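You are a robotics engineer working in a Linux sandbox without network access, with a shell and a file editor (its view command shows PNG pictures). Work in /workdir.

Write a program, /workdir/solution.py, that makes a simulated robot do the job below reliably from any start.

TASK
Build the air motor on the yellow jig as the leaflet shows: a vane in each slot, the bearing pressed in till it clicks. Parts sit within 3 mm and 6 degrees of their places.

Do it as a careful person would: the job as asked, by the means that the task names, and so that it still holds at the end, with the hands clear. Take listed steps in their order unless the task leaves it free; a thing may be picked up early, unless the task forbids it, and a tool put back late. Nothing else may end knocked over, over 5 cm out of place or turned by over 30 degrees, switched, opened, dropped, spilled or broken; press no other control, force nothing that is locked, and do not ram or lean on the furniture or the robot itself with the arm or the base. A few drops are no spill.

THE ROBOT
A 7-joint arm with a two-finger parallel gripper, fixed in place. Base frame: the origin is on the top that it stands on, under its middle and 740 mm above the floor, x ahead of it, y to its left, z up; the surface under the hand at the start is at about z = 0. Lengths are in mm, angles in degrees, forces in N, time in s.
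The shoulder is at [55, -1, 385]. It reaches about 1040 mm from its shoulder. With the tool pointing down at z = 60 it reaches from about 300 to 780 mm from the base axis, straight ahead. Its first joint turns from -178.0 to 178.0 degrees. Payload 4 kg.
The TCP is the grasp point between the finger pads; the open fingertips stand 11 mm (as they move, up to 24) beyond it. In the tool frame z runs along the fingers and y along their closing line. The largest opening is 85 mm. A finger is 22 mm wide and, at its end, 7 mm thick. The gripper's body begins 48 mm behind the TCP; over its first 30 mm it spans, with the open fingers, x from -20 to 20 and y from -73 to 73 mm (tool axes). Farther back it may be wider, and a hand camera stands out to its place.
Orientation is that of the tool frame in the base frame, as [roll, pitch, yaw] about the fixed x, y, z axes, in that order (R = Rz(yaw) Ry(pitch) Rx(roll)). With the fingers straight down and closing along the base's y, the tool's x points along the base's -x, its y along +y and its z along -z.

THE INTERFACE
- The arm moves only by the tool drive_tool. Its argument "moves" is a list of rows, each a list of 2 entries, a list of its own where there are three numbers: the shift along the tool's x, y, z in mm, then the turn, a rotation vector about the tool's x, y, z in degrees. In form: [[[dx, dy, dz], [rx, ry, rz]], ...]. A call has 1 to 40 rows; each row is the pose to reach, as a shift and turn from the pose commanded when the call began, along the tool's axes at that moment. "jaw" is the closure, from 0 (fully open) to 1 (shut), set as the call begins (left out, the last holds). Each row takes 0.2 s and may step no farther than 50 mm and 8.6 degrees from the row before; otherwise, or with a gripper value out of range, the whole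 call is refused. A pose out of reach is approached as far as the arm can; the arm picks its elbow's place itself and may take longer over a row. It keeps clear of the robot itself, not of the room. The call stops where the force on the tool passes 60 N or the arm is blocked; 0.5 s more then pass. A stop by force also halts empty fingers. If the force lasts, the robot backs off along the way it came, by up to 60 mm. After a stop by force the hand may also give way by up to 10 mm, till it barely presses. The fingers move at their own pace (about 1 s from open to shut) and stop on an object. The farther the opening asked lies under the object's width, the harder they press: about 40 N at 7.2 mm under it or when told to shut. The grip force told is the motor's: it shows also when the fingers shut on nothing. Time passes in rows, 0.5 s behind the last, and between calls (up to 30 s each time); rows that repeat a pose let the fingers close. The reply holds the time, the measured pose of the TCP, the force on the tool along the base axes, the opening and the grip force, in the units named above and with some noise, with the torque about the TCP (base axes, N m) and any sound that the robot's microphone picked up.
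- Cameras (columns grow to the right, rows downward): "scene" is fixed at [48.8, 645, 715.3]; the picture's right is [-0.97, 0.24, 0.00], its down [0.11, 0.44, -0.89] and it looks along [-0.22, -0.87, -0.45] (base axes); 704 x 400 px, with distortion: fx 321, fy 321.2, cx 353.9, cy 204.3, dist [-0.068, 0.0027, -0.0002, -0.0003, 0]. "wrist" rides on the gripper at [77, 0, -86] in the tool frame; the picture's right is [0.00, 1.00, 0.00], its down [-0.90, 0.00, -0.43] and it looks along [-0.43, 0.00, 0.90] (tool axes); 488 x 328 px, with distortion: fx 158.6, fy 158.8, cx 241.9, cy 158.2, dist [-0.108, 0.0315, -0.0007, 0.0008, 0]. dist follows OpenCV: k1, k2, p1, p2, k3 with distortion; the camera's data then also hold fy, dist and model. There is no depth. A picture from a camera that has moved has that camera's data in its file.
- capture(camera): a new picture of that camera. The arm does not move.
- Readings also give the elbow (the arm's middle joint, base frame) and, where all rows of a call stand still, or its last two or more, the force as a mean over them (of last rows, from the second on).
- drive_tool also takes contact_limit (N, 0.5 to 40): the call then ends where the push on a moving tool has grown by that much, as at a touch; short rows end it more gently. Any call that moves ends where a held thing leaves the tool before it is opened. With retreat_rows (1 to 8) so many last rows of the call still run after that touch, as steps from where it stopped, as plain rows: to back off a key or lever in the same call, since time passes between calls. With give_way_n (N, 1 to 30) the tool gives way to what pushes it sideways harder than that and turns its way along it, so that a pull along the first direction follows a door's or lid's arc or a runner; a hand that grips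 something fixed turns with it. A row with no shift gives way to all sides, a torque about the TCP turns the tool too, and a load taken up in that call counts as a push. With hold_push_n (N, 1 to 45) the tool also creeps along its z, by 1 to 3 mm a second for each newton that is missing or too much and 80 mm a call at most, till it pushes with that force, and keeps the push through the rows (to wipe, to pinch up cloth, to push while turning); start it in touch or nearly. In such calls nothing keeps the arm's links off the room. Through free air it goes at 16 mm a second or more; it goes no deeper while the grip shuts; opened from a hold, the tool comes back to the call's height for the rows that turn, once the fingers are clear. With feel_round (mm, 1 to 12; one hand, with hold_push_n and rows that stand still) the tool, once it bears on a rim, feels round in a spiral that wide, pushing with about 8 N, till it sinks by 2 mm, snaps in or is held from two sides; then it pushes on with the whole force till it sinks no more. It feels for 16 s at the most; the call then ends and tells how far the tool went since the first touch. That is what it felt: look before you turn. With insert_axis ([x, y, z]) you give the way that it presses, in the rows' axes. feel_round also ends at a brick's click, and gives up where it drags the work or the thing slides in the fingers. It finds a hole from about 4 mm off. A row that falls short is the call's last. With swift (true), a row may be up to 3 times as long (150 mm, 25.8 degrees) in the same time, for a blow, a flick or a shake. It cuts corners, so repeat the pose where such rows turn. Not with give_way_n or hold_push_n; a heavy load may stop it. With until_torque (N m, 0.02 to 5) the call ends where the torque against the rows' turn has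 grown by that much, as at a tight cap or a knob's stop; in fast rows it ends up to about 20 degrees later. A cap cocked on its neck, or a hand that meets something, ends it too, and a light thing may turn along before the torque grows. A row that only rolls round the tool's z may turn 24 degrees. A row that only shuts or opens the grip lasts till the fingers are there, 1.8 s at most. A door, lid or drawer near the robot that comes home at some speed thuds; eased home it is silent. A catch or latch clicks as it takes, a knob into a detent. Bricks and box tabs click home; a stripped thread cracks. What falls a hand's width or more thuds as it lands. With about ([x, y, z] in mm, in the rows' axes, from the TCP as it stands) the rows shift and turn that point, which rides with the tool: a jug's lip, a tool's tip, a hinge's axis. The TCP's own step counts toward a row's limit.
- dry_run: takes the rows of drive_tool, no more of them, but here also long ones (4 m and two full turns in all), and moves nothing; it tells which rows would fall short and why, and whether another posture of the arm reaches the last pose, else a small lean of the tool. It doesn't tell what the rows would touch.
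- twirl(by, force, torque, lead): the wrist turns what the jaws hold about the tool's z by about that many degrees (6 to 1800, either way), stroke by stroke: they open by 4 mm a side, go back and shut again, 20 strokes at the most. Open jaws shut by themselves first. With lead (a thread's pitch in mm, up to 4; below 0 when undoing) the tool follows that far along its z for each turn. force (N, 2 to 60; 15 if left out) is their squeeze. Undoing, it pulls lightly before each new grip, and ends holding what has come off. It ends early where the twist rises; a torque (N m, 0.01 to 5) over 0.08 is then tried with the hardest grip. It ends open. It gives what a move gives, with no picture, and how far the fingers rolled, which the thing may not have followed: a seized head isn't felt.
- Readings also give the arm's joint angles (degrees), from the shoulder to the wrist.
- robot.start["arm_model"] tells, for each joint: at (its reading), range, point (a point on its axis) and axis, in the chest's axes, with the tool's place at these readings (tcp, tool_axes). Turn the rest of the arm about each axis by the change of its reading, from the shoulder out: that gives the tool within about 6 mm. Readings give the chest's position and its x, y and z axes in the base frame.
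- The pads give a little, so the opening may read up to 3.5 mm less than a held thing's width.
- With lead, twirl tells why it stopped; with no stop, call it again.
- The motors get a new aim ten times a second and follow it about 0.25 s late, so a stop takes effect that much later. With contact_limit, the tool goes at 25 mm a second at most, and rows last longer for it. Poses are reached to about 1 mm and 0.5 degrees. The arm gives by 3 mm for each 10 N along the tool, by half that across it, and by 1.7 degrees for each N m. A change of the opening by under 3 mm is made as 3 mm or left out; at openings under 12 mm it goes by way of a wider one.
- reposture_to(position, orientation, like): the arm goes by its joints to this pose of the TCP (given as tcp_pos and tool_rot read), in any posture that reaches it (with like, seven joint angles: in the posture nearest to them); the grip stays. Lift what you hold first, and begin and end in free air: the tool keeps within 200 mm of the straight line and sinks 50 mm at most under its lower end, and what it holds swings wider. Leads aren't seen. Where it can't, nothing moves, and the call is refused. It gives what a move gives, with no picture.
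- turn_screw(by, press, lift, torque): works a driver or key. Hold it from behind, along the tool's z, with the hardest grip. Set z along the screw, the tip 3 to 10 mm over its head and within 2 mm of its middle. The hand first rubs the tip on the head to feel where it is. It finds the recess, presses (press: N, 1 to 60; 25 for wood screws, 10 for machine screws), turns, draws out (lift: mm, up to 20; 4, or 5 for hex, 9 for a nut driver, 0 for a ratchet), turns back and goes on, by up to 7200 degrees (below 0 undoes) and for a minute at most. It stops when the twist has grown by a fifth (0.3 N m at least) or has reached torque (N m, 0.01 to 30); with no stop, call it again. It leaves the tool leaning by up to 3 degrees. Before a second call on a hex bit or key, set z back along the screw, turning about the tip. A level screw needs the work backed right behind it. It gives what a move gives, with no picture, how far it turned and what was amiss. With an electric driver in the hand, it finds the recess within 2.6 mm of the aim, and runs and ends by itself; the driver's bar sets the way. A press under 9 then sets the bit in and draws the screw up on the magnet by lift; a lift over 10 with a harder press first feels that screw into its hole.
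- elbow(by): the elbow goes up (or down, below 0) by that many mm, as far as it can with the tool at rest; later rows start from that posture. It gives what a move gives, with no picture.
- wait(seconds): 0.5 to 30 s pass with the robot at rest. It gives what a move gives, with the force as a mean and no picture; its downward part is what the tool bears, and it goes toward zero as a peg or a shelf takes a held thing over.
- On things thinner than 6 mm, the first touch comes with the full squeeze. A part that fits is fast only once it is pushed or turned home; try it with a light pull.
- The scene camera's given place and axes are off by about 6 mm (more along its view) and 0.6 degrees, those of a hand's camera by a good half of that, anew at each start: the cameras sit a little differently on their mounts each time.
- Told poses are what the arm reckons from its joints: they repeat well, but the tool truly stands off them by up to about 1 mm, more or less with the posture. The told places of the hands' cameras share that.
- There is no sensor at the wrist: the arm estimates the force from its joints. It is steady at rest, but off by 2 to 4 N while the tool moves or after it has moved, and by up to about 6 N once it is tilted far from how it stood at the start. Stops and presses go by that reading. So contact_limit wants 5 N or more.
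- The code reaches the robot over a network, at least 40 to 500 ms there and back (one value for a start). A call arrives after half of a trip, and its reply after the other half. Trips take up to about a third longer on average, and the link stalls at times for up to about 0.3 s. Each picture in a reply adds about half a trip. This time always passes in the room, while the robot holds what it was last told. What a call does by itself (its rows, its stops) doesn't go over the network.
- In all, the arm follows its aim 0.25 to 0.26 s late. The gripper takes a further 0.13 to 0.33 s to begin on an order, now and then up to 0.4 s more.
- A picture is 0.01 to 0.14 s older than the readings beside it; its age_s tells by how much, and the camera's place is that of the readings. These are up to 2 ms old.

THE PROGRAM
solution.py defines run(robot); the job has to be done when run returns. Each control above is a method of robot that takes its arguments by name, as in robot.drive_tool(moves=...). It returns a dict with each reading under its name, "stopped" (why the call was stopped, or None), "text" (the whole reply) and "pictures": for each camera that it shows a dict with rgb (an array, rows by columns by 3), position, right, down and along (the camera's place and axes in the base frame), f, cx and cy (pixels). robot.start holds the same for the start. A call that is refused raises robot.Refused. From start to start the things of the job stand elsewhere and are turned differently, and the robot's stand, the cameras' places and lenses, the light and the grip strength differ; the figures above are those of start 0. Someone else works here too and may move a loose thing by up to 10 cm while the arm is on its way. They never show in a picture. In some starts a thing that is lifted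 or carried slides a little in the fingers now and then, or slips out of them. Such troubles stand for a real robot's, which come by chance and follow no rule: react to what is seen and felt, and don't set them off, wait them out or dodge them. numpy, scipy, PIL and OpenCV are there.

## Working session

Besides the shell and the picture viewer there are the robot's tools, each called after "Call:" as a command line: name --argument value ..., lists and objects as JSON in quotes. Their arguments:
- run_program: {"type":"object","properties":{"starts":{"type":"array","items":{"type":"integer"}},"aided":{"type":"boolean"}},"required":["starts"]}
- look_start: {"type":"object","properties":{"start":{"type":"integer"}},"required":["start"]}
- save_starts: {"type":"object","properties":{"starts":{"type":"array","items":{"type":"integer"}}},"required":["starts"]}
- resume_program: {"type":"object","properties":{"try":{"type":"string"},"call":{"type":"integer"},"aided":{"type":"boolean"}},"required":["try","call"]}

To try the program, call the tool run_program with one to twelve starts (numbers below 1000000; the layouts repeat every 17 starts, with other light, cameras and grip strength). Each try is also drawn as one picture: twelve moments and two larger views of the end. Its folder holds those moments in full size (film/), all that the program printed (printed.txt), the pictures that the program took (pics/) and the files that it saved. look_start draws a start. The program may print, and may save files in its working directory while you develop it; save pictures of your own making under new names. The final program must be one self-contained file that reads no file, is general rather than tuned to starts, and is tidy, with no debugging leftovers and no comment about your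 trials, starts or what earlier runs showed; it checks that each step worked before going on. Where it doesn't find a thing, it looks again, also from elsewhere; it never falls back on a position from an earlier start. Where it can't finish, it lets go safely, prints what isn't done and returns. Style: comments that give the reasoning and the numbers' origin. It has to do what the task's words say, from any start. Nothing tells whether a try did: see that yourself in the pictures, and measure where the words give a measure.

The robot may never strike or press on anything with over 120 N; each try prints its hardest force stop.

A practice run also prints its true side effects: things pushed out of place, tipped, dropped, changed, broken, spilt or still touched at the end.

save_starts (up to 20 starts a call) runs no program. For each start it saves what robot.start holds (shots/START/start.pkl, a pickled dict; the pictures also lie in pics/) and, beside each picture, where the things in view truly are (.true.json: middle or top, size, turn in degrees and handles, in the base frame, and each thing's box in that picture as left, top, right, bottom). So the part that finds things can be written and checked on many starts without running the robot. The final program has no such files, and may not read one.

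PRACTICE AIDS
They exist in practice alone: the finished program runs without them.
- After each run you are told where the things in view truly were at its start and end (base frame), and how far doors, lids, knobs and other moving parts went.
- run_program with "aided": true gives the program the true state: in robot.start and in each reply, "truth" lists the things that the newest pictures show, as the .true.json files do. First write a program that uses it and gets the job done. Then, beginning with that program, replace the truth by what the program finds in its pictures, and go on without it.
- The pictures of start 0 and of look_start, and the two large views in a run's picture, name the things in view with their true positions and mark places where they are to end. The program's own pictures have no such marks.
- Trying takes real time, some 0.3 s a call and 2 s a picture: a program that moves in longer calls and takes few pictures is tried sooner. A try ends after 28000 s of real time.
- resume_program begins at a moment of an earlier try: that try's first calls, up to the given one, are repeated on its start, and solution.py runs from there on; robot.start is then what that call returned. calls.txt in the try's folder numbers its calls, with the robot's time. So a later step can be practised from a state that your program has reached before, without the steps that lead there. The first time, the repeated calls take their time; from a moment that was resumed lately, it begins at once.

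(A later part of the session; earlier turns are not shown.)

```bash
cd /workdir && sed -n 560,1060p solution.py
```

```text
        values = np.ravel([view.values("b", pose(label)) for view in views])
        # The cup hides the label in some views, so only the brighter values count.
        whiteness.append(np.nanpercentile(values, 80))
    return standing(*jig.p, jig.yaw + 180.0 * int(whiteness[1] > whiteness[0]))


# ---------------------------------------------------------------- the parts' looks

def slot_sides():
    """For both walls of each of the rotor's six slots: its way out and the way to that wall."""
    return [(out, s * np.cross(UP, out)) for out in towards(np.arange(0.0, 360.0, 60.0))
            for s in (-1, 1)]


def rotor_face_model(channel):
    """The slots in the rotor's face and the bright end of its shaft. Seen from about 30
    degrees off its axis, machined faces are bright and slots and bores are dark."""
    def past_shaft(points, across, eye):
        seen = np.full(len(points), eye[2] > ROTOR_LEN)
        for z in np.linspace(ROTOR_FACE, ROTOR_LEN, 5):
            sight = points + (eye - points) * (z - ROTOR_FACE) / (eye[2] - ROTOR_FACE)
            seen &= np.hypot(sight[:, 0], sight[:, 1]) > SHAFT_R + 1.0
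        return seen

    walls = []
    for out, side in slot_sides():
        start = side * SLOT_WIDTH / 2 + ROTOR_FACE * UP
        walls.append(line(start + 9.0 * out, start + 16.0 * out, side, 5, channel, 1, past_shaft))
    return [joined(walls), ring(SHAFT_R - 0.7, ROTOR_LEN, "grey", -1)]


def in_front(points, across, eye):
    """The part's round side is within 60 degrees of facing the camera here."""
    sight, out = (eye - points)[:, :2], points[:, :2]
    return (sight * out).sum(1) > 0.5 * np.linalg.norm(out, axis=1) * np.linalg.norm(sight, axis=1)


def lying_rotor_model():
    """The slots along the rotor's side, the ends of its body and its bright shaft."""
    lips = []
    for out, side in slot_sides():
        start = side * SLOT_WIDTH / 2 + out * (ROTOR_R - 0.3)
        lips.append(line(start + (PINION_LEN + 3) * UP, start + (ROTOR_FACE - 3) * UP, side,
                         8, "grey", 1, in_front))
    return [joined(lips), flank(SHAFT_R, ROTOR_FACE + 4, ROTOR_LEN - 1, "grey", -1),
            ring(ROTOR_R, PINION_LEN, "grey", 0, in_front), ring(ROTOR_R, ROTOR_FACE, "grey", 0, in_front),
            ring(SHAFT_R - 0.3, ROTOR_LEN, "grey", 0, facing), flank(PINION_R, 1.0, 12.0, "grey", 0)]


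def lying_cylinder_model():
    """Its outline and the six dark ports on its thin side, which is on top when it has rolled to rest."""
    ports = []
    for angle in (62.0, 90.0, 118.0):
        for z in (11.0, 27.0):
            out = towards(angle)
            middle, half = CYLINDER_R * out + z * UP, (3.0 * np.cross(UP, out), 3.7 * UP)
            for across, along in (half, half[::-1]):
                ports += [line(middle + s * across - 0.5 * along, middle + s * across + 0.5 * along,
                               s * across / np.linalg.norm(across), 3, "grey", 1, in_front) for s in (-1, 1)]
    return [joined(ports), flank(CYLINDER_R, 2.0, CYLINDER_LEN - 2.0, "grey", 0),
            ring(CYLINDER_R, 0.0, "grey", 0, in_front), ring(CYLINDER_R, CYLINDER_LEN, "grey", 0, in_front)]


def dowel_hole(z, channel):
    return ring(2.2, z, channel, 1, centre=(0.0, -PIN_AT))


def level_or_hung(*yaws):
    """A ring that has dropped on the rotor's shaft hangs there at 30 to 45 degrees."""
    return [Pose(R=rotation(lean) @ turn("z", yaw))
            for lean in (ORIGIN, *38.0 * towards(np.arange(0.0, 360.0, 30.0))) for yaw in yaws]


def above_rack(points, across, eye):
    return outline(points, across, eye) & (points[:, 2] > RACK_TOP - RACK_FLOOR + 3.0)


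ROTOR_EDGES = rotor_face_model("b")
FILLED_ROTOR_EDGES = rotor_face_model("cool")   # fainter, but a slot stays dark with its orange vane in
CYLINDER_EDGES = [ring(CYLINDER_R - 0.2, CYLINDER_LEN, "grey", -1, overhead),
                  ring(BORE_R, CYLINDER_LEN, "grey", 1, overhead, centre=(0.0, BORE_SHIFT)),
                  dowel_hole(CYLINDER_LEN, "grey")._replace(seen=overhead)]
PLATE_EDGES = [ring(PLATE_R, PLATE_FLANGE, "red", -1, turned_away),
               ring(PLATE_R, PLATE_FLANGE, "r", -1, facing),
               ring(BOSS_R, PLATE_LEN, "r", -1), ring(13.35, PLATE_LEN, "r", 1),
               ring(5.0, PLATE_FLANGE, "red", 1, turned_away), dowel_hole(PLATE_FLANGE, "red")]
OVERTURNED_PLATE_EDGES = [ring(PLATE_R, 0.0, "red", -1, turned_away), ring(PLATE_R, 0.0, "r", -1, facing),
                          ring(5.3, 0.0, "red", 1), dowel_hole(0.0, "red")]
BEARING_EDGES = [ring(radius, BEARING_LEN, "r", sign)
                 for radius, sign in ((12.9, -1), (10.74, 1), (7.6, -1), (5.2, 1))]
VANE_EDGES = [box(VANE_WIDTH / 2, VANE_THICK / 2, VANE_LEN, "red", 1.5)]
ON_JIG_VANE_EDGES = [edge._replace(channel="rust") for edge in VANE_EDGES]    # yellow is reddish, too
RACKED_VANE_EDGES = [edge._replace(seen=above_rack) for edge in VANE_EDGES]
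RACK_SLOTS = [standing((k - 2.5) * RACK_PITCH, 0.0, RACK_FLOOR, 90.0) for k in range(6)]
RACK_EDGES = [frame(*RACK_HALF, RACK_TOP, "warm", 3.0)]

# How a round part may be met: its edges, the poses round a point that a search begins with, and
# a credit on its share of fitting edges, for long lines and wide rings, which seldom fit by chance.
# Upright comes first. The cylinder and the bearing are the same either way up.
Look = namedtuple("Look", "edges poses credit", defaults=[0.0])
ROTOR_LOOKS = (Look(ROTOR_EDGES, [standing(*ORIGIN, yaw) for yaw in (0, 20, 40)]),
               Look(lying_rotor_model(), [lying(ORIGIN, SHAFT_MIDDLE, direction, roll)
                                          for direction in range(0, 360, 8) for roll in (0, 20, 40)], 0.05))
CYLINDER_LOOKS = (Look(CYLINDER_EDGES, level_or_hung(0, 120, 240), 0.1),
                  Look(lying_cylinder_model(), [lying(ORIGIN, CYLINDER_LEN / 2, direction, -90.0)
                                                for direction in range(0, 180, 10)]))
PLATE_LOOKS = (Look(PLATE_EDGES, level_or_hung(0), 0.12),
               Look(OVERTURNED_PLATE_EDGES, [Pose(R=turn("x", 180.0))]))
BEARING_LOOKS = (Look(BEARING_EDGES, [Pose()]),)


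# ---------------------------------------------------------------- the parts, and how to hold them

# A way to hold a part: its width there, the opening on the way to it, the height in the part
# of the fingertips' lowest corner, how much higher their edge may cross the part's axis when
# the hand leans, and the headings in the part's frame that it can be held from.
Hold = namedtuple("Hold", "width opening height slack headings")
# The same for a part on its side: how far under its axis that corner goes, and where along it.
SideHold = namedtuple("SideHold", "width opening depth height")
Grip = namedtuple("Grip", "width opening pose cost")    # pose: the tool's, in the part's frame
ALL_ROUND = range(0, 360, 15)


@dataclass(eq=False)
class Kind:
    name: str
    looks: tuple
    period: int         # the turn after which it fits again
    sections: tuple     # (radius, top) of the cylinders that it consists of
    home: float         # the height of its underside when it is built in
    release: float      # ... and when the fingers let go of it
    holds: tuple        # the best one first

    @property
    def length(self):
        return self.sections[-1][1]

    def middle(self, pose):
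        return pose(self.length / 2 * UP)

    def hull(self, pose):
        """Points that the part lies between; a round one's also cover its faces."""
        if self is VANE:
            return pose(corners((-VANE_WIDTH / 2, -VANE_THICK / 2, 0), (VANE_WIDTH / 2, VANE_THICK / 2, VANE_LEN)))
        disc = np.vstack([share * towards(np.arange(0.0, 360.0, 22.5)) for share in (1.0, 0.4)])
        lows = [0.0] + [top for _, top in self.sections]
        return pose(np.vstack([radius * disc + z * UP
                               for (radius, top), low in zip(self.sections, lows) for z in (low, top)]))


# The fingers have to end above the jig's rim (47) for the rotor and the cylinder, and above the
# plate's boss (95) for the bearing, which is therefore only started by hand.
ROTOR = Kind("rotor", ROTOR_LOOKS, 60, ((PINION_R, PINION_LEN), (ROTOR_R, ROTOR_FACE), (SHAFT_R, ROTOR_LEN)),
             JIG_FLOOR - PINION_LEN, JIG_FLOOR - PINION_LEN,
             (Hold(35.4, 56, 34, 8, ALL_ROUND), Hold(35.4, 46, 42, 4, ALL_ROUND)))
CYLINDER = Kind("cylinder", CYLINDER_LOOKS, 360, ((CYLINDER_R, CYLINDER_LEN),), JIG_FLOOR, JIG_FLOOR,
                (Hold(54, 74, 14, 8, ALL_ROUND), Hold(54, 64, 22, 4, ALL_ROUND)))
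PLATE = Kind("end plate", PLATE_LOOKS, 360, ((PLATE_R, PLATE_FLANGE), (BOSS_R, PLATE_LEN)),
             MOTOR_FACE, MOTOR_FACE, (Hold(32.8, 46, 8, 2, ALL_ROUND), Hold(54, 68, 1.5, 2, ALL_ROUND)))
BEARING = Kind("bearing", BEARING_LOOKS, 30, ((BEARING_R, BEARING_LEN),),
               MOTOR_FACE + PLATE_FLANGE, MOTOR_FACE + PLATE_LEN - 2.5,
               (Hold(26, 40, 3, 1.5, ALL_ROUND), Hold(26, 33, 3, 1.5, ALL_ROUND)))
# A vane ends flush with the rotor, so it always drops the last of its way. Held well down by its
# edges, it is let go 9 deep in its slot, with the fingers above the shaft (96).
VANE = Kind("vane", (), 180, ((VANE_WIDTH / 2, VANE_LEN),), JIG_FLOOR, MOTOR_FACE - 9,
            (Hold(VANE_WIDTH, 22, 27, 2, (90, 270)),))
SIDE_HOLDS = {ROTOR: SideHold(35.4, 52, 12.0, 50.0), CYLINDER: SideHold(54, 72, 12.0, 25.0)}
FLIP = 110.0    # the most that the hand can turn a part over in one hold
# After that drop it may bounce outward. So where the bore leaves it room to, it is only nipped by
# its faces and taken down till the fingertips are just above the rotor. The pads need about
# 4.5 of it to hold on; the rest of the nip allows for the arm's error and a little sliding.
VANE_NIP = 7.0
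LOW_RELEASE = JIG_FLOOR + VANE_NIP + 0.8
END_FOR_END = Pose(VANE_LEN * UP, turn("x", 180.0))


def by_corner(corner, side, heading, lean, width):
    """The tool's pose that has a corner of the fingertips at this point: that towards the
    heading for side = 1, the other for side = -1."""
    axes = hand((0, 0, 0), heading, lean).R
    return Pose(corner - axes @ [-side * FINGER_HALF, 0.0, tip_reach(width)], axes)


def upright_grips(holds):
    """The hand leans about its closing line, so that the pads stay flat on the part."""
    for rank, hold in enumerate(holds):
        for lean in (0, 10, -10, 20, -20, 30, -30, 40, -40, 50):
            side, slope = np.copysign(1, lean), np.radians(abs(lean))
            out = min(FINGER_HALF * np.cos(slope), hold.slack / max(np.tan(slope), 1e-3))
            for heading in hold.headings:
                corner = side * out * towards(heading) + hold.height * UP
                yield Grip(hold.width, hold.opening, by_corner(corner, side, heading, lean, hold.width),
                           3.0 * rank + (lean / 15.0) ** 2)


def nips():
    """A vane by its faces, with the fingers so far to one side that they pass the rotor's shaft."""
    height = VANE_LEN - VANE_NIP + tip_reach(VANE_THICK)
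    for side in (-1, 1):
        for heading in (0.0, 180.0):
            yield Grip(VANE_THICK, 14.0, hand([6.5 * side, 0.0, height], heading), 20.0)


def side_grips(hold, sky):
    """Grips on a lying part that has the heading `sky` of its own frame uppermost. With the hand
    leaning towards the part's top end, the turn that stands the part up leaves the hand leaning
    the other way, still above the work."""
    for lean in (30, 45, 60, 75, 90, 105, 120):
        # Beyond the upright, the fingertips' other corner is the lower one.
        side, height = (-1, hold.height) if lean <= 90 else (1, hold.height - 2 * FINGER_HALF)
        corner = -hold.depth * towards(sky) + height * UP
        for way, heading in ((1, sky), (-1, sky + 180.0)):
            yield Grip(hold.width, hold.opening,
                       by_corner(corner, way * side, heading, way * lean, hold.width),
                       ((lean - 90) / 25.0) ** 2)


def end_grips(middle, sky, depth, offset=0.0):
    """Grips on the end faces of a lying vane, cylinder or rotor body, which are all as long.
    They work close beside a wall, but only for moving the part into the open."""
    flat = Pose(middle * UP, np.c_[towards(sky + 90.0), UP, towards(sky)])
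    for heading in (0.0, 180.0):
        yield Grip(VANE_LEN, VANE_LEN + 10.0, flat @ hand([offset, 0.0, tip_reach(VANE_LEN) - depth], heading),
                   3.0 + abs(offset) / 3)


def lying_round_grips(kind, pose):
    """On the end faces the fingertips stay 8 above the axis, to clear the rotor's pinion."""
    sky = bearing_of(pose.R[2])
    yield from side_grips(SIDE_HOLDS[kind], sky)
    for lean in (0, 20, -20, 40, -40):
        yield from end_grips(max(kind.sections)[1] - CYLINDER_LEN / 2, sky + lean, -8.0)


def fallen_vane_grips(pose):
    """A vane lies flat or on edge, and either end may become its top."""
    sky = 90.0 * round(bearing_of(pose.R[2]) / 90.0)
    width, depth = (VANE_WIDTH, VANE_THICK / 2 - 0.4) if sky % 180 else (VANE_THICK, VANE_WIDTH / 2 - 1.5)
    for grip in side_grips(SideHold(width, width + 11.0, depth, VANE_LEN - 3.5), sky):
        yield grip
        yield grip._replace(pose=END_FOR_END @ standing(0, 0, 0, -2 * sky) @ grip.pose)
    for offset in (0.0, -5.0, 5.0, -9.0, 9.0):
        yield from end_grips(VANE_LEN / 2, sky, depth, offset)


def presses_on(pose):
    """Ways to set the shut fingertips on a lying vane: flat and reaching past its axis by
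    so much, or with a corner. Where it leans on something, its lower end is the best place."""
    half_height = np.abs(pose.R[2, :2]) @ (VANE_WIDTH / 2, VANE_THICK / 2)
    for along in (6.0, VANE_LEN / 2, VANE_LEN - 6.0):
        top = pose(along * UP) + half_height * UP
        for rank, (lean, past) in enumerate(((0, 11), (0, 4), (0, 0), (20, 0), (-20, 0), (40, 0), (-40, 0))):
            side = np.copysign(1, lean)
            for heading in ALL_ROUND:
                tool = by_corner(top + past * towards(heading), side, heading, lean, 0.0)
                yield Grip(0.0, 0.0, pose.inverse() @ tool, rank + top[2] + abs(along - VANE_LEN / 2) / 10)


def overturned_plate_grips():
    """By the rim: with the hand leaning as far as it can, so that it can then swing furthest;
    or, to bring the plate to where there is room for that, like an upright part."""
    on_boss = Pose(PLATE_LEN * UP, turn("x", 180.0))
    for heading in ALL_ROUND:
        yield Grip(54, 68, on_boss @ by_corner(2.0 * UP - 3.0 * towards(heading), 1, heading, FLIP / 2, 54), 0.0)
    for grip in upright_grips([Hold(54, 68, 3, 2, ALL_ROUND)]):
        yield grip._replace(pose=on_boss @ grip.pose)


def grips_on(kind, pose):
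    if kind is VANE:
        return list(fallen_vane_grips(pose)) if is_lying(pose) else [*upright_grips(kind.holds), *nips()]
    if is_lying(pose) and kind in SIDE_HOLDS:
        return list(lying_round_grips(kind, pose))
    return list(overturned_plate_grips() if is_overturned(pose) else upright_grips(kind.holds))


# ---------------------------------------------------------------- keeping clear

# Something to keep clear of: a rectangle, grown by a radius, and all that lies under its top.
Solid = namedtuple("Solid", "pose half radius top")


def post(pose, radius, top):
    return Solid(pose, (0.0, 0.0), radius, top)


def solids_of(kind, pose):
    if kind is not VANE and is_upright(pose):
        return [post(pose, radius, top) for radius, top in kind.sections]
    middle = standing(*kind.middle(pose)[:2], 0.0, bearing_of(pose.R[:, 2]) if is_lying(pose) else pose.yaw)
    *half, top = np.abs(middle.inverse()(kind.hull(pose))).max(0)
    return [Solid(middle, half, 0.0, top)]


def beside_and_above(points, solid):
    local = (points - solid.pose.p) @ solid.pose.R
    beyond = np.maximum(np.abs(local[:, :2]) - solid.half, 0.0)
    return np.hypot(*beyond.T) - solid.radius, local[:, 2] - solid.top


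def gap(points, solids):
    """The least room beside the points. Over a solid a millimetre counts as eight,
    because the fingers have to work just above the bench and the motor."""
    return min(np.maximum(beside, 8.0 * above).min()
               for beside, above in (beside_and_above(points, solid) for solid in solids))


def rise_over(points, solids):
    """How far the points must rise to pass 7 over the bench and 13 over or beside the solids,
    which allows for the corners that the arm cuts and for a part that has slid down a little.
    Farther from a solid the way falls off by 2 in 1."""
    rises = [7.0 - points[:, 2].min()]
    for solid in solids:
        beside, above = beside_and_above(points, solid)
        slope = solid.pose.R[2, 2]      # over a slanting top, rising gains less room
        rises.append((13.0 - above - 2.0 * np.maximum(beside - 13.0, 0.0)).max() / slope)
    return max(rises)


@lru_cache(maxsize=None)
def hand_points(*openings):
    """Points all through the hand at these openings, with its camera and the wrist."""
    camera, wrist = ((35, -45, -120), (102, 45, -64)), ((-50, -50, -340), (50, 50, -110))
    points = []
    for low, high in [camera, wrist] + [box for w in openings for box in hand_boxes(w)]:
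        spacing = 4.0 + max(10.0 - high[2], 0.0) / 8      # finest at the fingertips
        lines = [np.linspace(a, b, int((b - a) / spacing) + 2) for a, b in zip(low, high)]
        points.append(np.stack(np.meshgrid(*lines), -1).reshape(-1, 3))
    return np.vstack(points)


# ---------------------------------------------------------------- the bench from above

class Chart:
    """Top-down maps of the bench, blended from several views. A thing is sharp in the map
    that is made for the height of its top; what lies higher or lower is smeared."""
    CELL = 1.5

    def __init__(self, views, jig):
        self.views, self.jig, self.maps = views, jig, {}
        x, y = np.meshgrid(np.arange(-450, 600, self.CELL), np.arange(-400, 350, self.CELL))
        self.points = jig(np.dstack([x, y, np.zeros_like(x)]))
        self.free = np.hypot(self.points[..., 0], self.points[..., 1]) > STAND_R + 10
        self.leaflet = self.find_leaflet()

    def level(self, z):
        if z not in self.maps:
            points = self.points[::4, ::4] + z * UP     # in between, the pixels are interpolated
            columns, rows = np.float32(np.indices(self.free.shape)[::-1] / 4)
            sums, weights = 0.0, 0.0
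            for view in self.views:
                eye = view.camera().p
                steepness = (eye[2] - z) / np.linalg.norm(points - eye, axis=-1)
                fine = cv2.remap(np.float32(np.dstack([view.project(points), steepness])),
                                 columns, rows, cv2.INTER_LINEAR, borderMode=cv2.BORDER_REPLICATE)
                pixels = np.ascontiguousarray(fine[..., :2])
                weight = cv2.remap(view.clear, pixels, None, cv2.INTER_NEAREST) * fine[..., 2] ** 6
                sums += weight[..., None] * cv2.remap(view.colours, pixels, None, cv2.INTER_LINEAR)
                weights += weight
            # What no view shows is filled with the bench's grey.
            self.maps[z] = channels_of((sums + 100 * 1e-4) / (weights + 1e-4)[..., None])
        return self.maps[z]

    def find_leaflet(self):
        """The pose of the middle of the leaflet's lower edge, or None. It is struck from the area
        that is searched, as its drawings would pass for parts; so is the narrow space behind it."""
        paper = (self.level(8.0)["b"] > 135) & self.free
        paper[:int(480 / self.CELL)] = False        # it stands behind the jig
        patches = blobs(paper, 3000)
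        if not patches:
            return None
        hull = cv2.convexHull(np.int32(max(patches, key=len)))
        cover = cv2.fillConvexPoly(np.zeros(paper.shape, np.uint8), hull, 1)
        self.free &= cv2.dilate(cover, np.ones((9, 9))) == 0
        ends = cv2.approxPolyDP(hull, 5.0, True)[:, 0]
        # The outline runs anticlockwise, so the lower edge is the side that gains most x.
        k = np.argmax(np.roll(ends[:, 0], -1) - ends[:, 0])
        left, right = (self.points[row, column] for column, row in np.roll(ends, -k, 0)[:2])
        foot = standing(*(left + right) / 2, bearing_of(right - left))
        self.free &= foot.inverse()(self.points)[..., 1] < 60.0
        return foot

    def template(self, half, values_at):
        x, y = np.meshgrid(*[np.arange(-(half // self.CELL), half // self.CELL + 1) * self.CELL] * 2)
        return values_at(x, y)

    def matches(self, image, templates, count):
        """The places where one of the templates (NaN: doesn't matter) fits best, each as
        (score, point, which template). The score is the correlation; a floor under the
        image's spread keeps faint stains from scoring like real things."""
        image, scores = np.float32(image), []
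        for template in templates:
            inside = np.float32(np.isfinite(template)) / np.isfinite(template).sum()
            pattern = np.nan_to_num((template - np.nanmean(template)) / np.nanstd(template))
            mean = cv2.filter2D(image, -1, inside)
            spread = np.maximum(cv2.filter2D(image * image, -1, inside) - mean * mean, 0)
            scores.append(cv2.filter2D(image, -1, pattern * inside) / np.sqrt(spread + 15.0 ** 2))
        best = np.max(scores, 0) * self.free
        peaks = np.argwhere((best == ndimage.maximum_filter(best, 15)) & (best > 0.1))
        peaks = sorted(map(tuple, peaks), key=lambda peak: -best[peak])[:count]
        return [(float(best[peak]), self.points[peak], int(np.argmax([s[peak] for s in scores])))
                for peak in peaks]

    def round_things(self, z, channel, profile, count=3):
        """Matches a profile of (outer radius, value) steps."""
        radii, values = np.transpose(profile)
        template = self.template(radii[-1], lambda x, y: np.append(values, np.nan)[
            np.searchsorted(radii, np.hypot(x, y))])
        return [(score, point) for score, point, _ in
                self.matches(self.level(z)[channel], [template], count)]

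    def oblong_things(self, image, half_x, half_y, count=3):
        """Matches a bright rectangle with a dark border, turned every way."""
        def turned(x, y, angle):
            u, v, _ = np.abs(np.dstack([x, y, 0 * x]) @ turn("z", angle)).transpose(2, 0, 1)
            beyond = np.maximum(u - half_x, v - half_y)
            return np.where(beyond < 8.0, beyond < 0.0, np.nan)

        angles = np.arange(0.0, 180.0, 5.0 if half_x > 50 else 15.0)
        templates = [self.template(np.hypot(half_x, half_y) + 8, lambda x, y: turned(x, y, angle))
                     for angle in angles]
        return [(score, standing(*point, self.jig.yaw + angles[k]))
                for score, point, k in self.matches(image, templates, count)]

    def tinted(self, z, redness, tolerance):
        """100 where the map is a brown or orange with this share of red over green."""
        level = self.level(z)
        red, yellow = level["red"] / (level["r"] + 10), level["yellow"] / (level["r"] + 10)
        return 100 * np.exp(-((red - redness) / tolerance) ** 2 - ((yellow - 0.2) / 0.17) ** 2)


# ---------------------------------------------------------------- the arm

SHOULDER = np.array([60.0, 0.0, 385.0])     # from the arm model, as are the lengths below
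WRIST = np.array([0.0, 0.0, -310.0])        # in the tool frame
SAFE_Z = 140.0      # only the leaflet and the back board are higher, even with a part fallen on the motor


def twist_of(pose):
    """About the angle of the last joint: 0 with the camera looking at the robot."""
    return wrap(heading_and_tilt(pose)[0] - bearing_of(pose.p - SHOULDER) - 180.0)


def strain(pose):
    """How awkward a pose is for the arm; infinite if it is out of reach. The wrist gets from
    243 to 735 from the shoulder, and the last joint to 175 degrees; the margins leave the elbow
    some play. Leaning by over 56 degrees, the forearm would come down among the things."""
    stretch, twist = np.linalg.norm(pose(WRIST) - SHOULDER), twist_of(pose)
    if not 265.0 < stretch < 718.0 or abs(twist) > 145.0 or pose.R[2, 2] > -0.55:
        return np.inf
    return (twist / 80.0) ** 2 + max(stretch - 680.0, 300.0 - stretch, 0.0) / 15.0


def within_reach(pose):
    return np.isfinite(strain(pose))


def drawn_in(pose):
    """The pose, moved towards or away from the robot if the wrist is too far or too near."""
    wrist = pose(WRIST) - SHOULDER
    level = np.sqrt(max(np.clip(np.linalg.norm(wrist), 260.0, 724.0) ** 2 - wrist[2] ** 2, 0.0))
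    return pose.shifted((level - np.hypot(*wrist[:2])) * towards(bearing_of(wrist)))


def viewpoint(point, distance, twist, tilt, ahead=0.0):
    """The tool's pose that has a point at this distance from the camera, `ahead` degrees
    past the picture's middle towards the fingers."""
    heading = bearing_of(point - SHOULDER) + 180.0 + twist
    axes = hand((0, 0, 0), heading, tilt).R
    ray = turn("y", -ahead) @ CAMERA_AXES[2]
    return Pose(point - axes @ (CAMERA_AT + distance * ray), axes)


def rows(start, goal, step, spin=None, bend=0.0):
    """Poses from start to goal, along an arc round the robot so as not to cut close to it.
    `spin` picks the way round for the heading, and `bend` swerves to one side.
    If the turning takes longer than the way, it gets a head start."""
    if spin is None:
        spin = wrap(heading_and_tilt(goal)[0] - heading_and_tilt(start)[0])
    lean = rotation_vector(start.R.T @ turn("z", -spin) @ goal.R)
    swing = wrap(bearing_of(goal.p - SHOULDER) - bearing_of(start.p - SHOULDER))
    first, last = start.p - SHOULDER, turn("z", -swing) @ (goal.p - SHOULDER)
    way = np.linalg.norm([*(last - first), np.pi * bend,
                          np.radians(swing) * max(np.hypot(*first[:2]), np.hypot(*last[:2]))])
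    moving = int(way / step - 1e-6) + 1
    count = max(moving, int((abs(spin) + np.linalg.norm(lean)) / 8.0) + 1)
    swerve, poses = bend * towards(bearing_of(goal.p - start.p) + 90.0), []
    for left in range(count - 1, -1, -1):
        gone, turned = max(1.0 - left / moving, 0.0), 1.0 - left / count
        poses.append(Pose(
            SHOULDER + turn("z", gone * swing) @ (first + gone * (last - first)) + np.sin(np.pi * gone) * swerve,
            turn("z", turned * spin) @ start.R @ rotation(turned * lean)))
    return poses


class Arm:
    """Moves the robot by poses in the base frame and keeps its latest readings."""

    def __init__(self, robot):
        self.robot = robot
        self.mount = np.zeros(6)
```

```bash
cd /workdir && sed -n 1060,1520p solution.py
```

```text
        self.mount = np.zeros(6)
        self.load = np.zeros((0, 3))    # the corners of what is held, in the tool frame
        self.tall = []                  # the solids that are known to stand higher than SAFE_Z
        self.note(robot.start)
        self.aim = self.pose            # the commanded pose, which rows count from

    def note(self, reply):
        self.reply = reply
        self.opening = reply["gripper_width"]
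        self.pose = Pose(reply["tcp_pos"],
                         Rotation.from_euler("xyz", reply["tool_rot"], degrees=True).as_matrix())

    def order(self, control, **arguments):
        try:
            self.note(control(**arguments))
        except self.robot.Refused as refusal:
            raise Trouble("the robot refused: %s" % refusal) from None

    def drive(self, poses, **options):
        """Runs rows through these poses. Tells whether it came to the last one."""
        # 20 rows turn by less than a half turn, so their rotation vectors don't wrap.
        # The short call comes first, so that the pause between calls isn't near the goal.
        for end in range(len(poses) % 20 or 20, len(poses) + 1, 20):
            part = poses[max(end - 20, 0):end]
            steps = [self.aim.inverse() @ pose for pose in part]
            self.order(self.robot.drive_tool, **options,
                       moves=[[step.p.tolist(), rotation_vector(step.R).tolist()] for step in steps])
            if self.reply["stopped"] or differ(self.pose, part[-1], 5.0, 3.0):
                self.aim = self.pose
                return False
            self.aim = part[-1]
        return True

    def move(self, goal, step=20.0, **options):
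        """Goes to a pose nearby; a last still row lets the arm come to rest."""
        return self.drive(rows(self.aim, goal, step) + [goal], **options)

    def raised(self, pose, floor=SAFE_Z):
        """The pose, lifted if need be till the hand and its load are above the floor,
        which is a height or a list of solids."""
        points = pose(np.vstack([hand_points(0.0, round(self.opening)), self.load]))
        rise = floor - points[:, 2].min() if np.isscalar(floor) else rise_over(points, floor)
        return pose.shifted(max(rise, 0.0) * UP)

    def across(self, goal, floor, step, bend=0.0):
        """The poses that lead up and across to over a goal, with the last joint kept off its stops."""
        start, last_joint = self.aim, self.reply["joint angles"][6]
        spin = (twist_of(goal) - last_joint - wrap(twist_of(start) - last_joint)
                + wrap(bearing_of(goal.p - SHOULDER) - bearing_of(start.p - SHOULDER)))
        return [drawn_in(self.raised(self.raised(pose, floor), self.tall))
                for pose in [start] + rows(start, goal, step, spin, bend)]

    def follow(self, way_of, floor, step, **options):
        """Goes through the poses that way_of() gives, from a good posture."""
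        self.keep_posture(floor)
        for _ in range(2):
            way = [self.aim] + way_of()
            if self.drive([row for a, b in zip(way, way[1:] + way[-1:]) for row in rows(a, b, step)], **options):
                return
            if self.reply["stopped"]:
                raise Trouble(self.reply["stopped"])
            self.unwind()       # a joint has run into its stop
        raise Trouble("the arm can't reach that place")

    def travel(self, goal, floor=SAFE_Z, **options):
        """Goes up, across and down to a pose."""
        self.follow(lambda: self.across(goal, floor, 30.0) + [goal], floor, 35.0, **options)

    def carry(self, goal, solids):
        """Brings the load over a goal. It goes slowly, and by the lowest way round and over
        the solids, so that a part that slips out neither tumbles nor rolls far."""
        def lowest_way():
            low = goal.at_height(min(goal.p[2], self.aim.p[2]))
            ways = [self.across(low, solids, 16.0, bend) for bend in (0, 40, -40, 80, -80, 120, -120)]
            return min(ways, key=lambda way: sum(pose.p[2] - low.p[2] + 500.0 * (not within_reach(pose))
                                                 for pose in way))
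        self.follow(lowest_way, solids, 21.0)

    def keep_posture(self, floor):
        """The arm picks its own posture, and that drifts: the elbow sinks to one side, and
        a strong lean of the hand can flip the wrist over."""
        sideways = np.cross(UP, towards(bearing_of(self.pose(WRIST) - SHOULDER)))
        if abs((self.reply["elbow"] - SHOULDER) @ sideways) > 170.0:
            self.move(self.raised(self.aim, floor))
            self.order(self.robot.elbow, by=400.0)
        if abs(self.reply["joint angles"][4]) > 125.0:
            self.unwind()

    def unwind(self):
        """Takes the plain posture. The tool may sink by 50 and stray by 200 on the way,
        so this is done well above the leaflet, whose top is at 270."""
        self.move(drawn_in(self.raised(self.aim, 340.0)))
        outward = bearing_of(self.aim.p - SHOULDER)
        plain = hand(SHOULDER + 420.0 * towards(outward), outward + 180.0)
        self.order(self.robot.reposture_to, position=plain.p.tolist(), like=[outward, 20, 0, 100, 0, 60, 0],
                   orientation=Rotation.from_matrix(plain.R).as_euler("xyz", degrees=True).tolist())
        self.aim = self.pose if self.reply["stopped"] else plain

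    def lower(self, goal, limit=7.0):
        """Goes over a pose and down to it, but stops at a touch. Tells how far above it the tool is."""
        over = goal.at_height(self.aim.p[2])
        self.drive(rows(self.aim, over, 5.0) + [over] + rows(over, goal, 5.0) + [goal], contact_limit=limit)
        return self.pose.p[2] - goal.p[2]

    def lift(self, by):
        return self.move(self.aim.shifted(by * UP))

    def feel_round(self, radius, push):
        """Lets the hand search for a hole under what it holds, and push it in."""
        self.drive([self.aim] * 2, hold_push_n=push, feel_round=radius,
                   insert_axis=(-self.aim.R[2]).tolist())
        self.aim = self.pose

    def wipe(self, way, push):
        """Moves level by `way`, bearing down all along."""
        self.move(self.aim.shifted(way), 5.0, hold_push_n=push, insert_axis=(-self.aim.R[2]).tolist())
        self.aim = self.pose

    def jaws(self, opening):
        self.drive([self.aim], jaw=closure(opening))

    def look(self):
        picture = self.robot.capture(camera="wrist")["pictures"]["wrist"]
        return View(picture, self.pose.p, self.opening, self.mount)


def closure(opening):
    return float(np.clip(1 - opening / JAW_SPAN, 0, 1))


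# ---------------------------------------------------------------- getting one's bearings

def sweep(arm):
    """The first picture, then more from a sweep round the robot. The sweep keeps
    the starting height and stays near the robot, where there is room."""
    azimuth, height = bearing_of(arm.pose.p - SHOULDER), max(arm.pose.p[2], 300.0)
    yield View(arm.robot.start["pictures"]["wrist"], arm.pose.p, arm.opening, arm.mount)
    side = -np.sign(azimuth) or 1.0
    for swing in (25, 0, 50, -25, 75, -50, 100, 125):
        outward = azimuth + side * swing
        twist = np.copysign(90.0, arm.reply["joint angles"][6])     # the picture's width lies outward
        arm.travel(hand(SHOULDER + 400.0 * towards(outward), outward + 180.0 + twist).at_height(height))
        yield arm.look()


def measure_jig(arm, rough):
    """Calibrates the camera on the jig and gives the jig's pose. Looks from all round, near
    and far, straight and aslant, keep the mount's shift and its turn apart."""
    side = np.copysign(1.0, arm.reply["joint angles"][6])
    views = []
    for twist, distance, tilt, ahead in ((135, 270, 0, -15), (135, 205, 20, 0), (90, 205, 0, -25),
                                         (45, 205, 0, 5), (0, 210, -15, -5), (-45, 260, 0, -30),
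                                         (-90, 205, 20, 0), (-135, 205, 0, 5)):
        pose = arm.raised(viewpoint(rough([0, 0, 30]), distance, side * twist, tilt, ahead), PIN_TOP + 14.0)
        if within_reach(pose):
            # The way to the first of them may lead over the leaflet, so it keeps its height.
            arm.travel(pose, SAFE_Z if views else max(arm.aim.p[2] - 30.0, SAFE_Z))
            views.append(arm.look())
    # From afar the base plate may have been half hidden, so its turn is taken from these views.
    rough = len(views) >= 4 and spot_jig(views)
    if not rough:
        raise Trouble("the jig doesn't show from enough sides")
    jig, mount, share = calibrate(views, rough)
    if share < 0.6:
        raise Trouble("the pictures of the jig don't agree")
    arm.mount = mount
    return label_to_front(views, jig)


def find_jig(arm):
    for view in sweep(arm):
        rough = spot_jig([view])
        try:
            if rough:
                return measure_jig(arm, rough)
        except Trouble as trouble:
            print("trying again:", trouble)
            arm.move(drawn_in(arm.raised(arm.aim, 300.0)))      # back above the leaflet
    raise Stuck("the yellow jig is not to be found")


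def look_down_on(arm, point, distance):
    """A picture from about straight above a point, or from the nearest place within reach."""
    outward = towards(bearing_of(point - SHOULDER))
    for shift in sorted(range(-300, 301, 30), key=abs):
        for tilt, ahead in ((15, -10), (25, 0), (0, -20), (-10, -25)):
            pose = viewpoint(point + shift * outward, distance, 0.0, tilt, ahead)
            if within_reach(pose) and apart(pose.p, SHOULDER) > 260.0:
                arm.travel(pose)
                return arm.look()
    raise Trouble("the arm can't look at the bench")


# ---------------------------------------------------------------- what is where

# Places in the jig's frame to look down on. From 280 mm a picture covers 800 by 550 and shows
# the bearing 15 pixels wide. The second round looks from in between and farther out.
SURVEYS = ([(-220, 60), (-220, -170), (-20, -170), (-20, 80), (180, 80), (180, -170), (360, -150), (360, 80)],
           [(-300, 120), (-120, -50), (-150, -280), (80, -280), (80, -50), (80, 130), (280, -40),
            (300, -280), (440, -40)])
LEDGES = (0.0, JIG_BASE_TOP, RACK_TOP, BLOCK_TOP, MOTOR_FACE)  # the heights that a part may land on
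ENOUGH = 0.58   # a share of fitting edge points; where there is no such thing, up to half fit by chance
BOARD_AT = Pose([0, 480, 0])    # the bench's back board begins 445 behind the jig and is under 400 high
BENCH_TOP = post(Pose(), 5000.0, -1.0)
STAND = post(Pose(), STAND_R + 27.0, 300.0)     # the arm refuses to bring the hand any nearer


class Bench:
    """Knows where things were last seen, looks for them, and says which poses are free."""

    def __init__(self, arm):
        self.arm = arm
        self.jig = find_jig(arm)
        arm.tall = [Solid(self.jig @ BOARD_AT, (900, 50), 0.0, 400.0)]
        self.built = {}                 # kind: its pose in the motor
        self.guesses = {"rack": []}     # kind: where it may be, the likeliest pose first
        self.racked = set(range(6))     # the rack's slots that should still hold a vane
        self.left_at_jig = False        # a round part has left the hand there and not been seen since
        self.survey(SURVEYS[0])

    def survey(self, spots):
        """Charts the bench. The profiles are the parts' brightness from the middle outward."""
        views = [look_down_on(self.arm, self.jig([x, y, 0.0]), 280.0) for x, y in spots]
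        self.ignore_racked(views)
        chart = Chart(views, self.jig)
        shaft_end = [(4.5, 180), (6, 100), (12, 50)]

        def upright(*looks):
            return [(score, standing(*point)) for score, point in chart.round_things(*looks)]
        found = {
            ROTOR: upright(ROTOR_LEN, "grey", shaft_end)
            + [(score, lying(point + ROTOR_R * UP, SHAFT_MIDDLE, 0.0, 0.0))
               for score, point in chart.round_things(ROTOR_R, "grey", shaft_end)],
            CYLINDER: upright(CYLINDER_LEN, "grey", [(19, 20), (22, 80), (27, 150), (32, 85)])
            + upright(45.0, "grey", [(19, 160), (27, 100), (40, 80)]),      # on its side it is a bright patch
            PLATE: upright(BEARING_LEN, "red", [(27, 100), (35, 0)]),
            BEARING: upright(BEARING_LEN, "r", [(5.2, 30), (7.6, 160), (10.7, 80), (12.9, 160), (16, 90)]),
            VANE: [(score, lying(pose.p, VANE_LEN / 2, pose.yaw, 90.0)) for score, pose in
                   chart.oblong_things(chart.tinted(BEARING_LEN, 0.45, 0.15), VANE_LEN / 2, VANE_WIDTH / 2, 4)],
            "rack": chart.oblong_things(chart.tinted(RACK_TOP, 0.27, 0.15), *RACK_HALF),
            "block": chart.oblong_things(chart.tinted(BLOCK_TOP, 0.27, 0.15), *BLOCK_HALF)}
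        self.guesses = {kind: [pose for _, pose in sorted(scored, key=lambda f: -f[0])]
                        for kind, scored in found.items()}
        if chart.leaflet:   # 420 by 328, leaning back at 54 degrees; with a margin
            sheet = chart.leaflet @ Pose(R=turn("x", 54.0)) @ Pose([0, 164, 0])
            self.arm.tall[1:] = [Solid(sheet, (210, 164), 15.0, 20.0)]

    def rack_slots(self):
        return [rack @ slot for rack in self.guesses["rack"][:1] for slot in RACK_SLOTS]

    def racked_vanes(self):
        return [slot for k, slot in enumerate(self.rack_slots()) if k in self.racked]

    def empty_slots(self):
        return [slot for k, slot in enumerate(self.rack_slots()) if k not in self.racked]

    def ignore_racked(self, views):
        """Strikes out the vanes in the rack, which would pass for vanes that have fallen."""
        for pose in self.racked_vanes():
            for view in views:
                view.ignore(pose(corners((-7.0, -3.5, RACK_TOP - RACK_FLOOR), (7.0, 3.5, VANE_LEN + 2.0))))

    def things(self, without=None):
        """All that stands on the bench, but for the part whose pose is `without`."""
        jig = self.jig
        solids = [Solid(jig, JIG_HALF, 0.0, JIG_BASE_TOP), post(jig, JIG_RIM_R, JIG_RIM_TOP),
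                  post(jig @ Pose([0, -PIN_AT, 0]), 1.75, PIN_TOP), *self.arm.tall]
        solids += [post(jig @ Pose([x, 0, 0]), 8.0, 15.0) for x in (-50, 50)]       # its bolts
        if self.left_at_jig:        # it may hang on the rotor or stand on top of it
            solids.append(post(jig, 55.0, MOTOR_FACE + CYLINDER_LEN + 4.0))
        solids += [Solid(block, BLOCK_HALF, 2.0, BLOCK_TOP) for block in self.guesses["block"][:1]]
        solids += [Solid(rack, RACK_HALF, 0.5, RACK_TOP) for rack in self.guesses["rack"][:1]]
        parts = [(kind, pose) for kind in (ROTOR, CYLINDER, PLATE, BEARING)
                 for pose in ([self.built[kind]] if kind in self.built else self.guesses[kind][:1])]
        for kind, pose in parts + [(VANE, pose) for pose in self.racked_vanes()]:
            if without is None or np.linalg.norm(pose.p - without.p) > 1.0:
                solids += solids_of(kind, pose)
        return solids

    def solids(self, without=None):
        return [BENCH_TOP, STAND] + self.things(without)

    def views_of(self, point, count=2):
        """Close pictures of a point from different sides. They are taken about 30 degrees off
        the vertical, as the metal parts mirror the dark gripper when seen from straight above."""
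        solids, options = self.solids(), []
        for tilt, ahead in ((0, 3), (10, 13), (-10, -7), (20, 20), (-20, -17), (-30, -22), (30, 20), (40, 20)):
            for twist in range(-120, 121, 30):
                for distance in range(160, 290, 10):
                    pose = viewpoint(point, distance, twist, tilt, ahead)
                    if (within_reach(pose) and self.arm.raised(pose, ROTOR_LEN + 5.0).p[2] == pose.p[2]
                            and gap(pose(hand_points(JAW_SPAN)), solids) > 30.0):
                        hidden = gap(np.linspace(point, pose(CAMERA_AT), 20)[3:], solids) < 5.0
                        options.append((strain(pose) + abs(tilt) / 5 + distance / 20 + 10 * hidden, twist, pose))
                        break
        views, twists = [], []
        for _ in range(count if options else 0):
            _, twist, pose = min(options, key=lambda o: o[0] + sum(max(90 - abs(o[1] - t), 0) / 10 for t in twists))
            self.arm.travel(pose, jaw=0.0)
            views.append(self.arm.look())
            twists.append(twist)
        return views

    def measure(self, kind, guess, enough=ENOUGH):
        """The thing's pose from close pictures, or None if it isn't near the guess. A round part
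        that fits only half well is looked at again, from more sides. The plain rack has to fit better."""
        if kind == "rack":
            views = self.views_of(guess(RACK_TOP * UP))
            pose, share = measure_rack(views, guess) if views else (None, 0.0)
            return pose if share > 0.75 else None
        point = kind.middle(guess) + 5.0 * UP if kind is VANE else guess((kind.length - 8.0) * UP)
        for count in (3,) if kind is VANE else (2, 4):
            views = self.views_of(point, count)
            if not views:
                return None
            if kind is VANE:
                self.ignore_racked(views)
                edges = ON_JIG_VANE_EDGES if apart(point, self.jig.p) < np.hypot(*JIG_HALF) else VANE_EDGES
                fits = measure_fallen_vane(views, edges, kind.middle(guess), self.things())
                fits.append(measure_standing_vane(views, edges, point))
                fits += [measure_racked_vane(views, slot) for slot in self.empty_slots() if apart(slot.p, point) < 30.0]
            else:
                fits = measure_round(views, kind, np.r_[point[:2], kind.hull(guess)[:, 2].min()])
            pose, share = max(fits, key=lambda found: found[1])
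            if not 0.42 < share <= enough:
                break
        return pose if share > enough else None

    def searches(self, kind):
        """The places to look for a thing, each with the share of fitting edges that will do there:
        where it was last seen, then where new surveys suggest. A part that is home in the motor,
        or stuck above that, would show in no survey. But among the motor's many circles up to 0.62
        fit by chance, so a doubtful fit counts there only after the bench has been searched."""
        on_jig = [self.jig.at_height(kind.home + rise) for rise in (0.0, 24.0) if self.left_at_jig]
        yield from [(guess, 0.7) for guess in on_jig] + [(guess, ENOUGH) for guess in self.guesses[kind][:5]]
        for spots in SURVEYS:
            self.survey(spots)
            yield from [(guess, ENOUGH) for guess in self.guesses[kind][:5] + on_jig]

    def locate(self, kind):
        for guess, enough in self.searches(kind):
            pose = self.measure(kind, guess, enough)
            if pose:
                self.guesses[kind], self.left_at_jig = [pose], False
                return pose
        raise Stuck("can't find the " + getattr(kind, "name", kind))

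    def free_spot(self, near):
        """The place with most room round it, well within reach and close to `near`."""
        solids = self.things()
        spots = [self.jig([x, y, 0.0]) for x in range(-200, 301, 20) for y in range(-240, 141, 20)]
        return max((spot for spot in spots if 380.0 < apart(spot, SHOULDER) < 560.0),
                   key=lambda spot: min(gap(spot[None], solids), 90.0) - 0.05 * apart(spot, near))


def warmth_on_motor(views, face, points):
    """For each view, how much warmer than the cylinder's steel these points are, as a share of
    the steel's brightness: about -0.05 for an empty slot, 0.2 to 0.5 for a vane, 0 if hidden."""
    steel, warmth = face + 25.0 * towards(np.arange(0, 360, 10)), []
    for view in views:
        red, blue = (np.median(view.sample(channel, view.project(steel))) for channel in "rb")
        warmth.append(view.values("r", points) / red - view.values("b", points) / blue)
    return np.nan_to_num(warmth)


def vane_in_slot(views, face, yaw):
    """The radius of the middle of the vane in this slot of the rotor, or None if it is empty.
    Where the shaft hides its inner end, or its outer end is seen from the side, that end seems
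    farther out; so the view that shows an end nearest counts, and even that by 0.3 too far."""
    radii, ends = np.arange(6.0, 24.0, 0.5), []
    for warmth in warmth_on_motor(views, face, face + np.outer(radii, towards(yaw))):
        level = warmth[(radii >= 13.0) & (radii <= 16.5)].mean()    # any vane covers this stretch
        if level > 0.1:
            ends.append(radii[warmth > level / 2][[0, -1]])
    return np.min(ends, 0).mean() - 0.3 if ends else None


def settled(kind, pose):
    """Pictures tell heights only to about 2 mm, so a part that is that near to a ledge rests on it."""
    lowest = kind.hull(pose)[:, 2].min()
    sink = min((lowest - top for top in LEDGES), key=abs)
    return pose.shifted(-sink * UP) if abs(sink) < 3.5 else pose


def measure_rack(views, guess):
    poses = [standing(*guess.p, guess.yaw + d) for d in (-4, -2, 0, 2, 4)]
    return fit_standing(views, RACK_EDGES, scan(views, RACK_EDGES, poses, 12.0, 1.5)[0])


def measure_racked_vane(views, slot):
    """The slot gives the pose. With next to nothing to search, far fewer edges fit by chance
    than in the other fits (a quarter at most), which the added share makes up for."""
    pose, _ = scan(views, RACKED_VANE_EDGES, [slot], 2.0, 0.5)
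    return slot, fit_standing(views, RACKED_VANE_EDGES, pose, spin=3.0)[1] + 0.15


def measure_standing_vane(views, edges, near):
    """A vane that slips out just above a ledge may stay on its end. A survey smears it, so the
    search is wide. This fit has to be clearly better than that of a vane in the rack."""
    poses = [standing(*near[:2], z, yaw) for z in LEDGES for yaw in range(0, 180, 20)]
    pose, _ = scan(views, edges, poses, 40.0, 2.5, span=2.0)
    poses = [standing(*pose.p[:2], z, yaw) for z in LEDGES for yaw in range(0, 180, 6)]
    pose, share = fit_standing(views, edges, scan(views, edges, poses, 4.0, 1.0)[0])
    return pose, share - 0.1


def over_ground(kind, poses, ground, rises):
    return [pose.shifted(ground + (rise - kind.hull(pose)[:, 2].min()) * UP) for pose in poses for rise in rises]


def best_turn(views, kind, edges, pose, reach):
    poses = [pose @ standing(*ORIGIN, yaw) for yaw in range(0, kind.period, 5)]
    return scan(views, edges, poses, reach, 0.75)[0]


def fit_level(views, kind, edges, pose):
    """Fits a part that doesn't lean, and its height too unless it is down on the bench."""
    pose, share = fit_standing(views, edges, pose, rise=4.0)
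    return fit_standing(views, edges, settled(kind, pose)) if kind.hull(pose)[:, 2].min() < 12.0 else (pose, share)


def measure_upright(views, kind, ground):
    """The part may stand higher than guessed: on the jig's base, or not quite home."""
    edges, fits = kind.looks[0].edges, []
    for rise in (0.0, 4.0, 8.0):
        poses = [standing(*ground + rise * UP, k * kind.period / 8) for k in range(8)]
        pose, _ = scan(views, edges, poses, 12.0, 1.5)
        fits.append(fit_level(views, kind, edges, best_turn(views, kind, edges, pose, 1.5)))
    return fits


def measure_tumbled(views, kind, look, ground):
    """A part that has about this look may rest on something or lean on it. Gives a level fit
    and a leaning one, which has to be clearly better to count, being so much freer."""
    edges, pivot = look.edges, np.vstack([edge.points for edge in look.edges])[:, 2].mean() * UP
    level, _ = scan(views, edges, over_ground(kind, look.poses, ground, range(0, 25, 6)), 18.0, 2.25, span=1.5)
    poses = [level.swung([x, y, 0], pivot).shifted(rise * UP) for rise in (-4, 0, 4)
             for x in range(-40, 41, 8) for y in range(-40, 41, 8) if np.hypot(x, y) < 42]
    pose, _ = scan(views, edges, poses, 6.0, 1.5, span=1.5)
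    pose, share = fit_free(views, edges, best_turn(views, kind, edges, pose, 3.0), pivot[2])
    axis = pose.R[:, 2]
    lean = wrap(np.degrees(np.arccos(axis[2].clip(-1.0, 1.0))), 90.0)
    level = settled(kind, pose.swung(-lean * towards(bearing_of(axis) + 90.0), pivot))
    return [fit_level(views, kind, edges, best_turn(views, kind, edges, level, 3.0)), (pose, share - 0.1)]


def measure_round(views, kind, ground):
    """Goes on to the less likely looks only while the part isn't plain to see. The order also
    matters because an upright plate has all the edges of an overturned one."""
    fits = measure_upright(views, kind, ground)
    for look in kind.looks:
        if max(share for _, share in fits) < 0.75:
            fits += [(pose, share + look.credit) for pose, share in measure_tumbled(views, kind, look, ground)]
    return fits


def measure_fallen_vane(views, edges, near, things):
    """It may lie on top of one of the things, or lean on it with one end. Gives a fit for it
    lying flat and one for it on edge."""
    half, ground = VANE_LEN / 2, MOTOR_FACE if near[2] > JIG_RIM_TOP else 0.0
    poses = [lying(np.array([near[0], near[1], ground + z]), half, a, 90.0)
```

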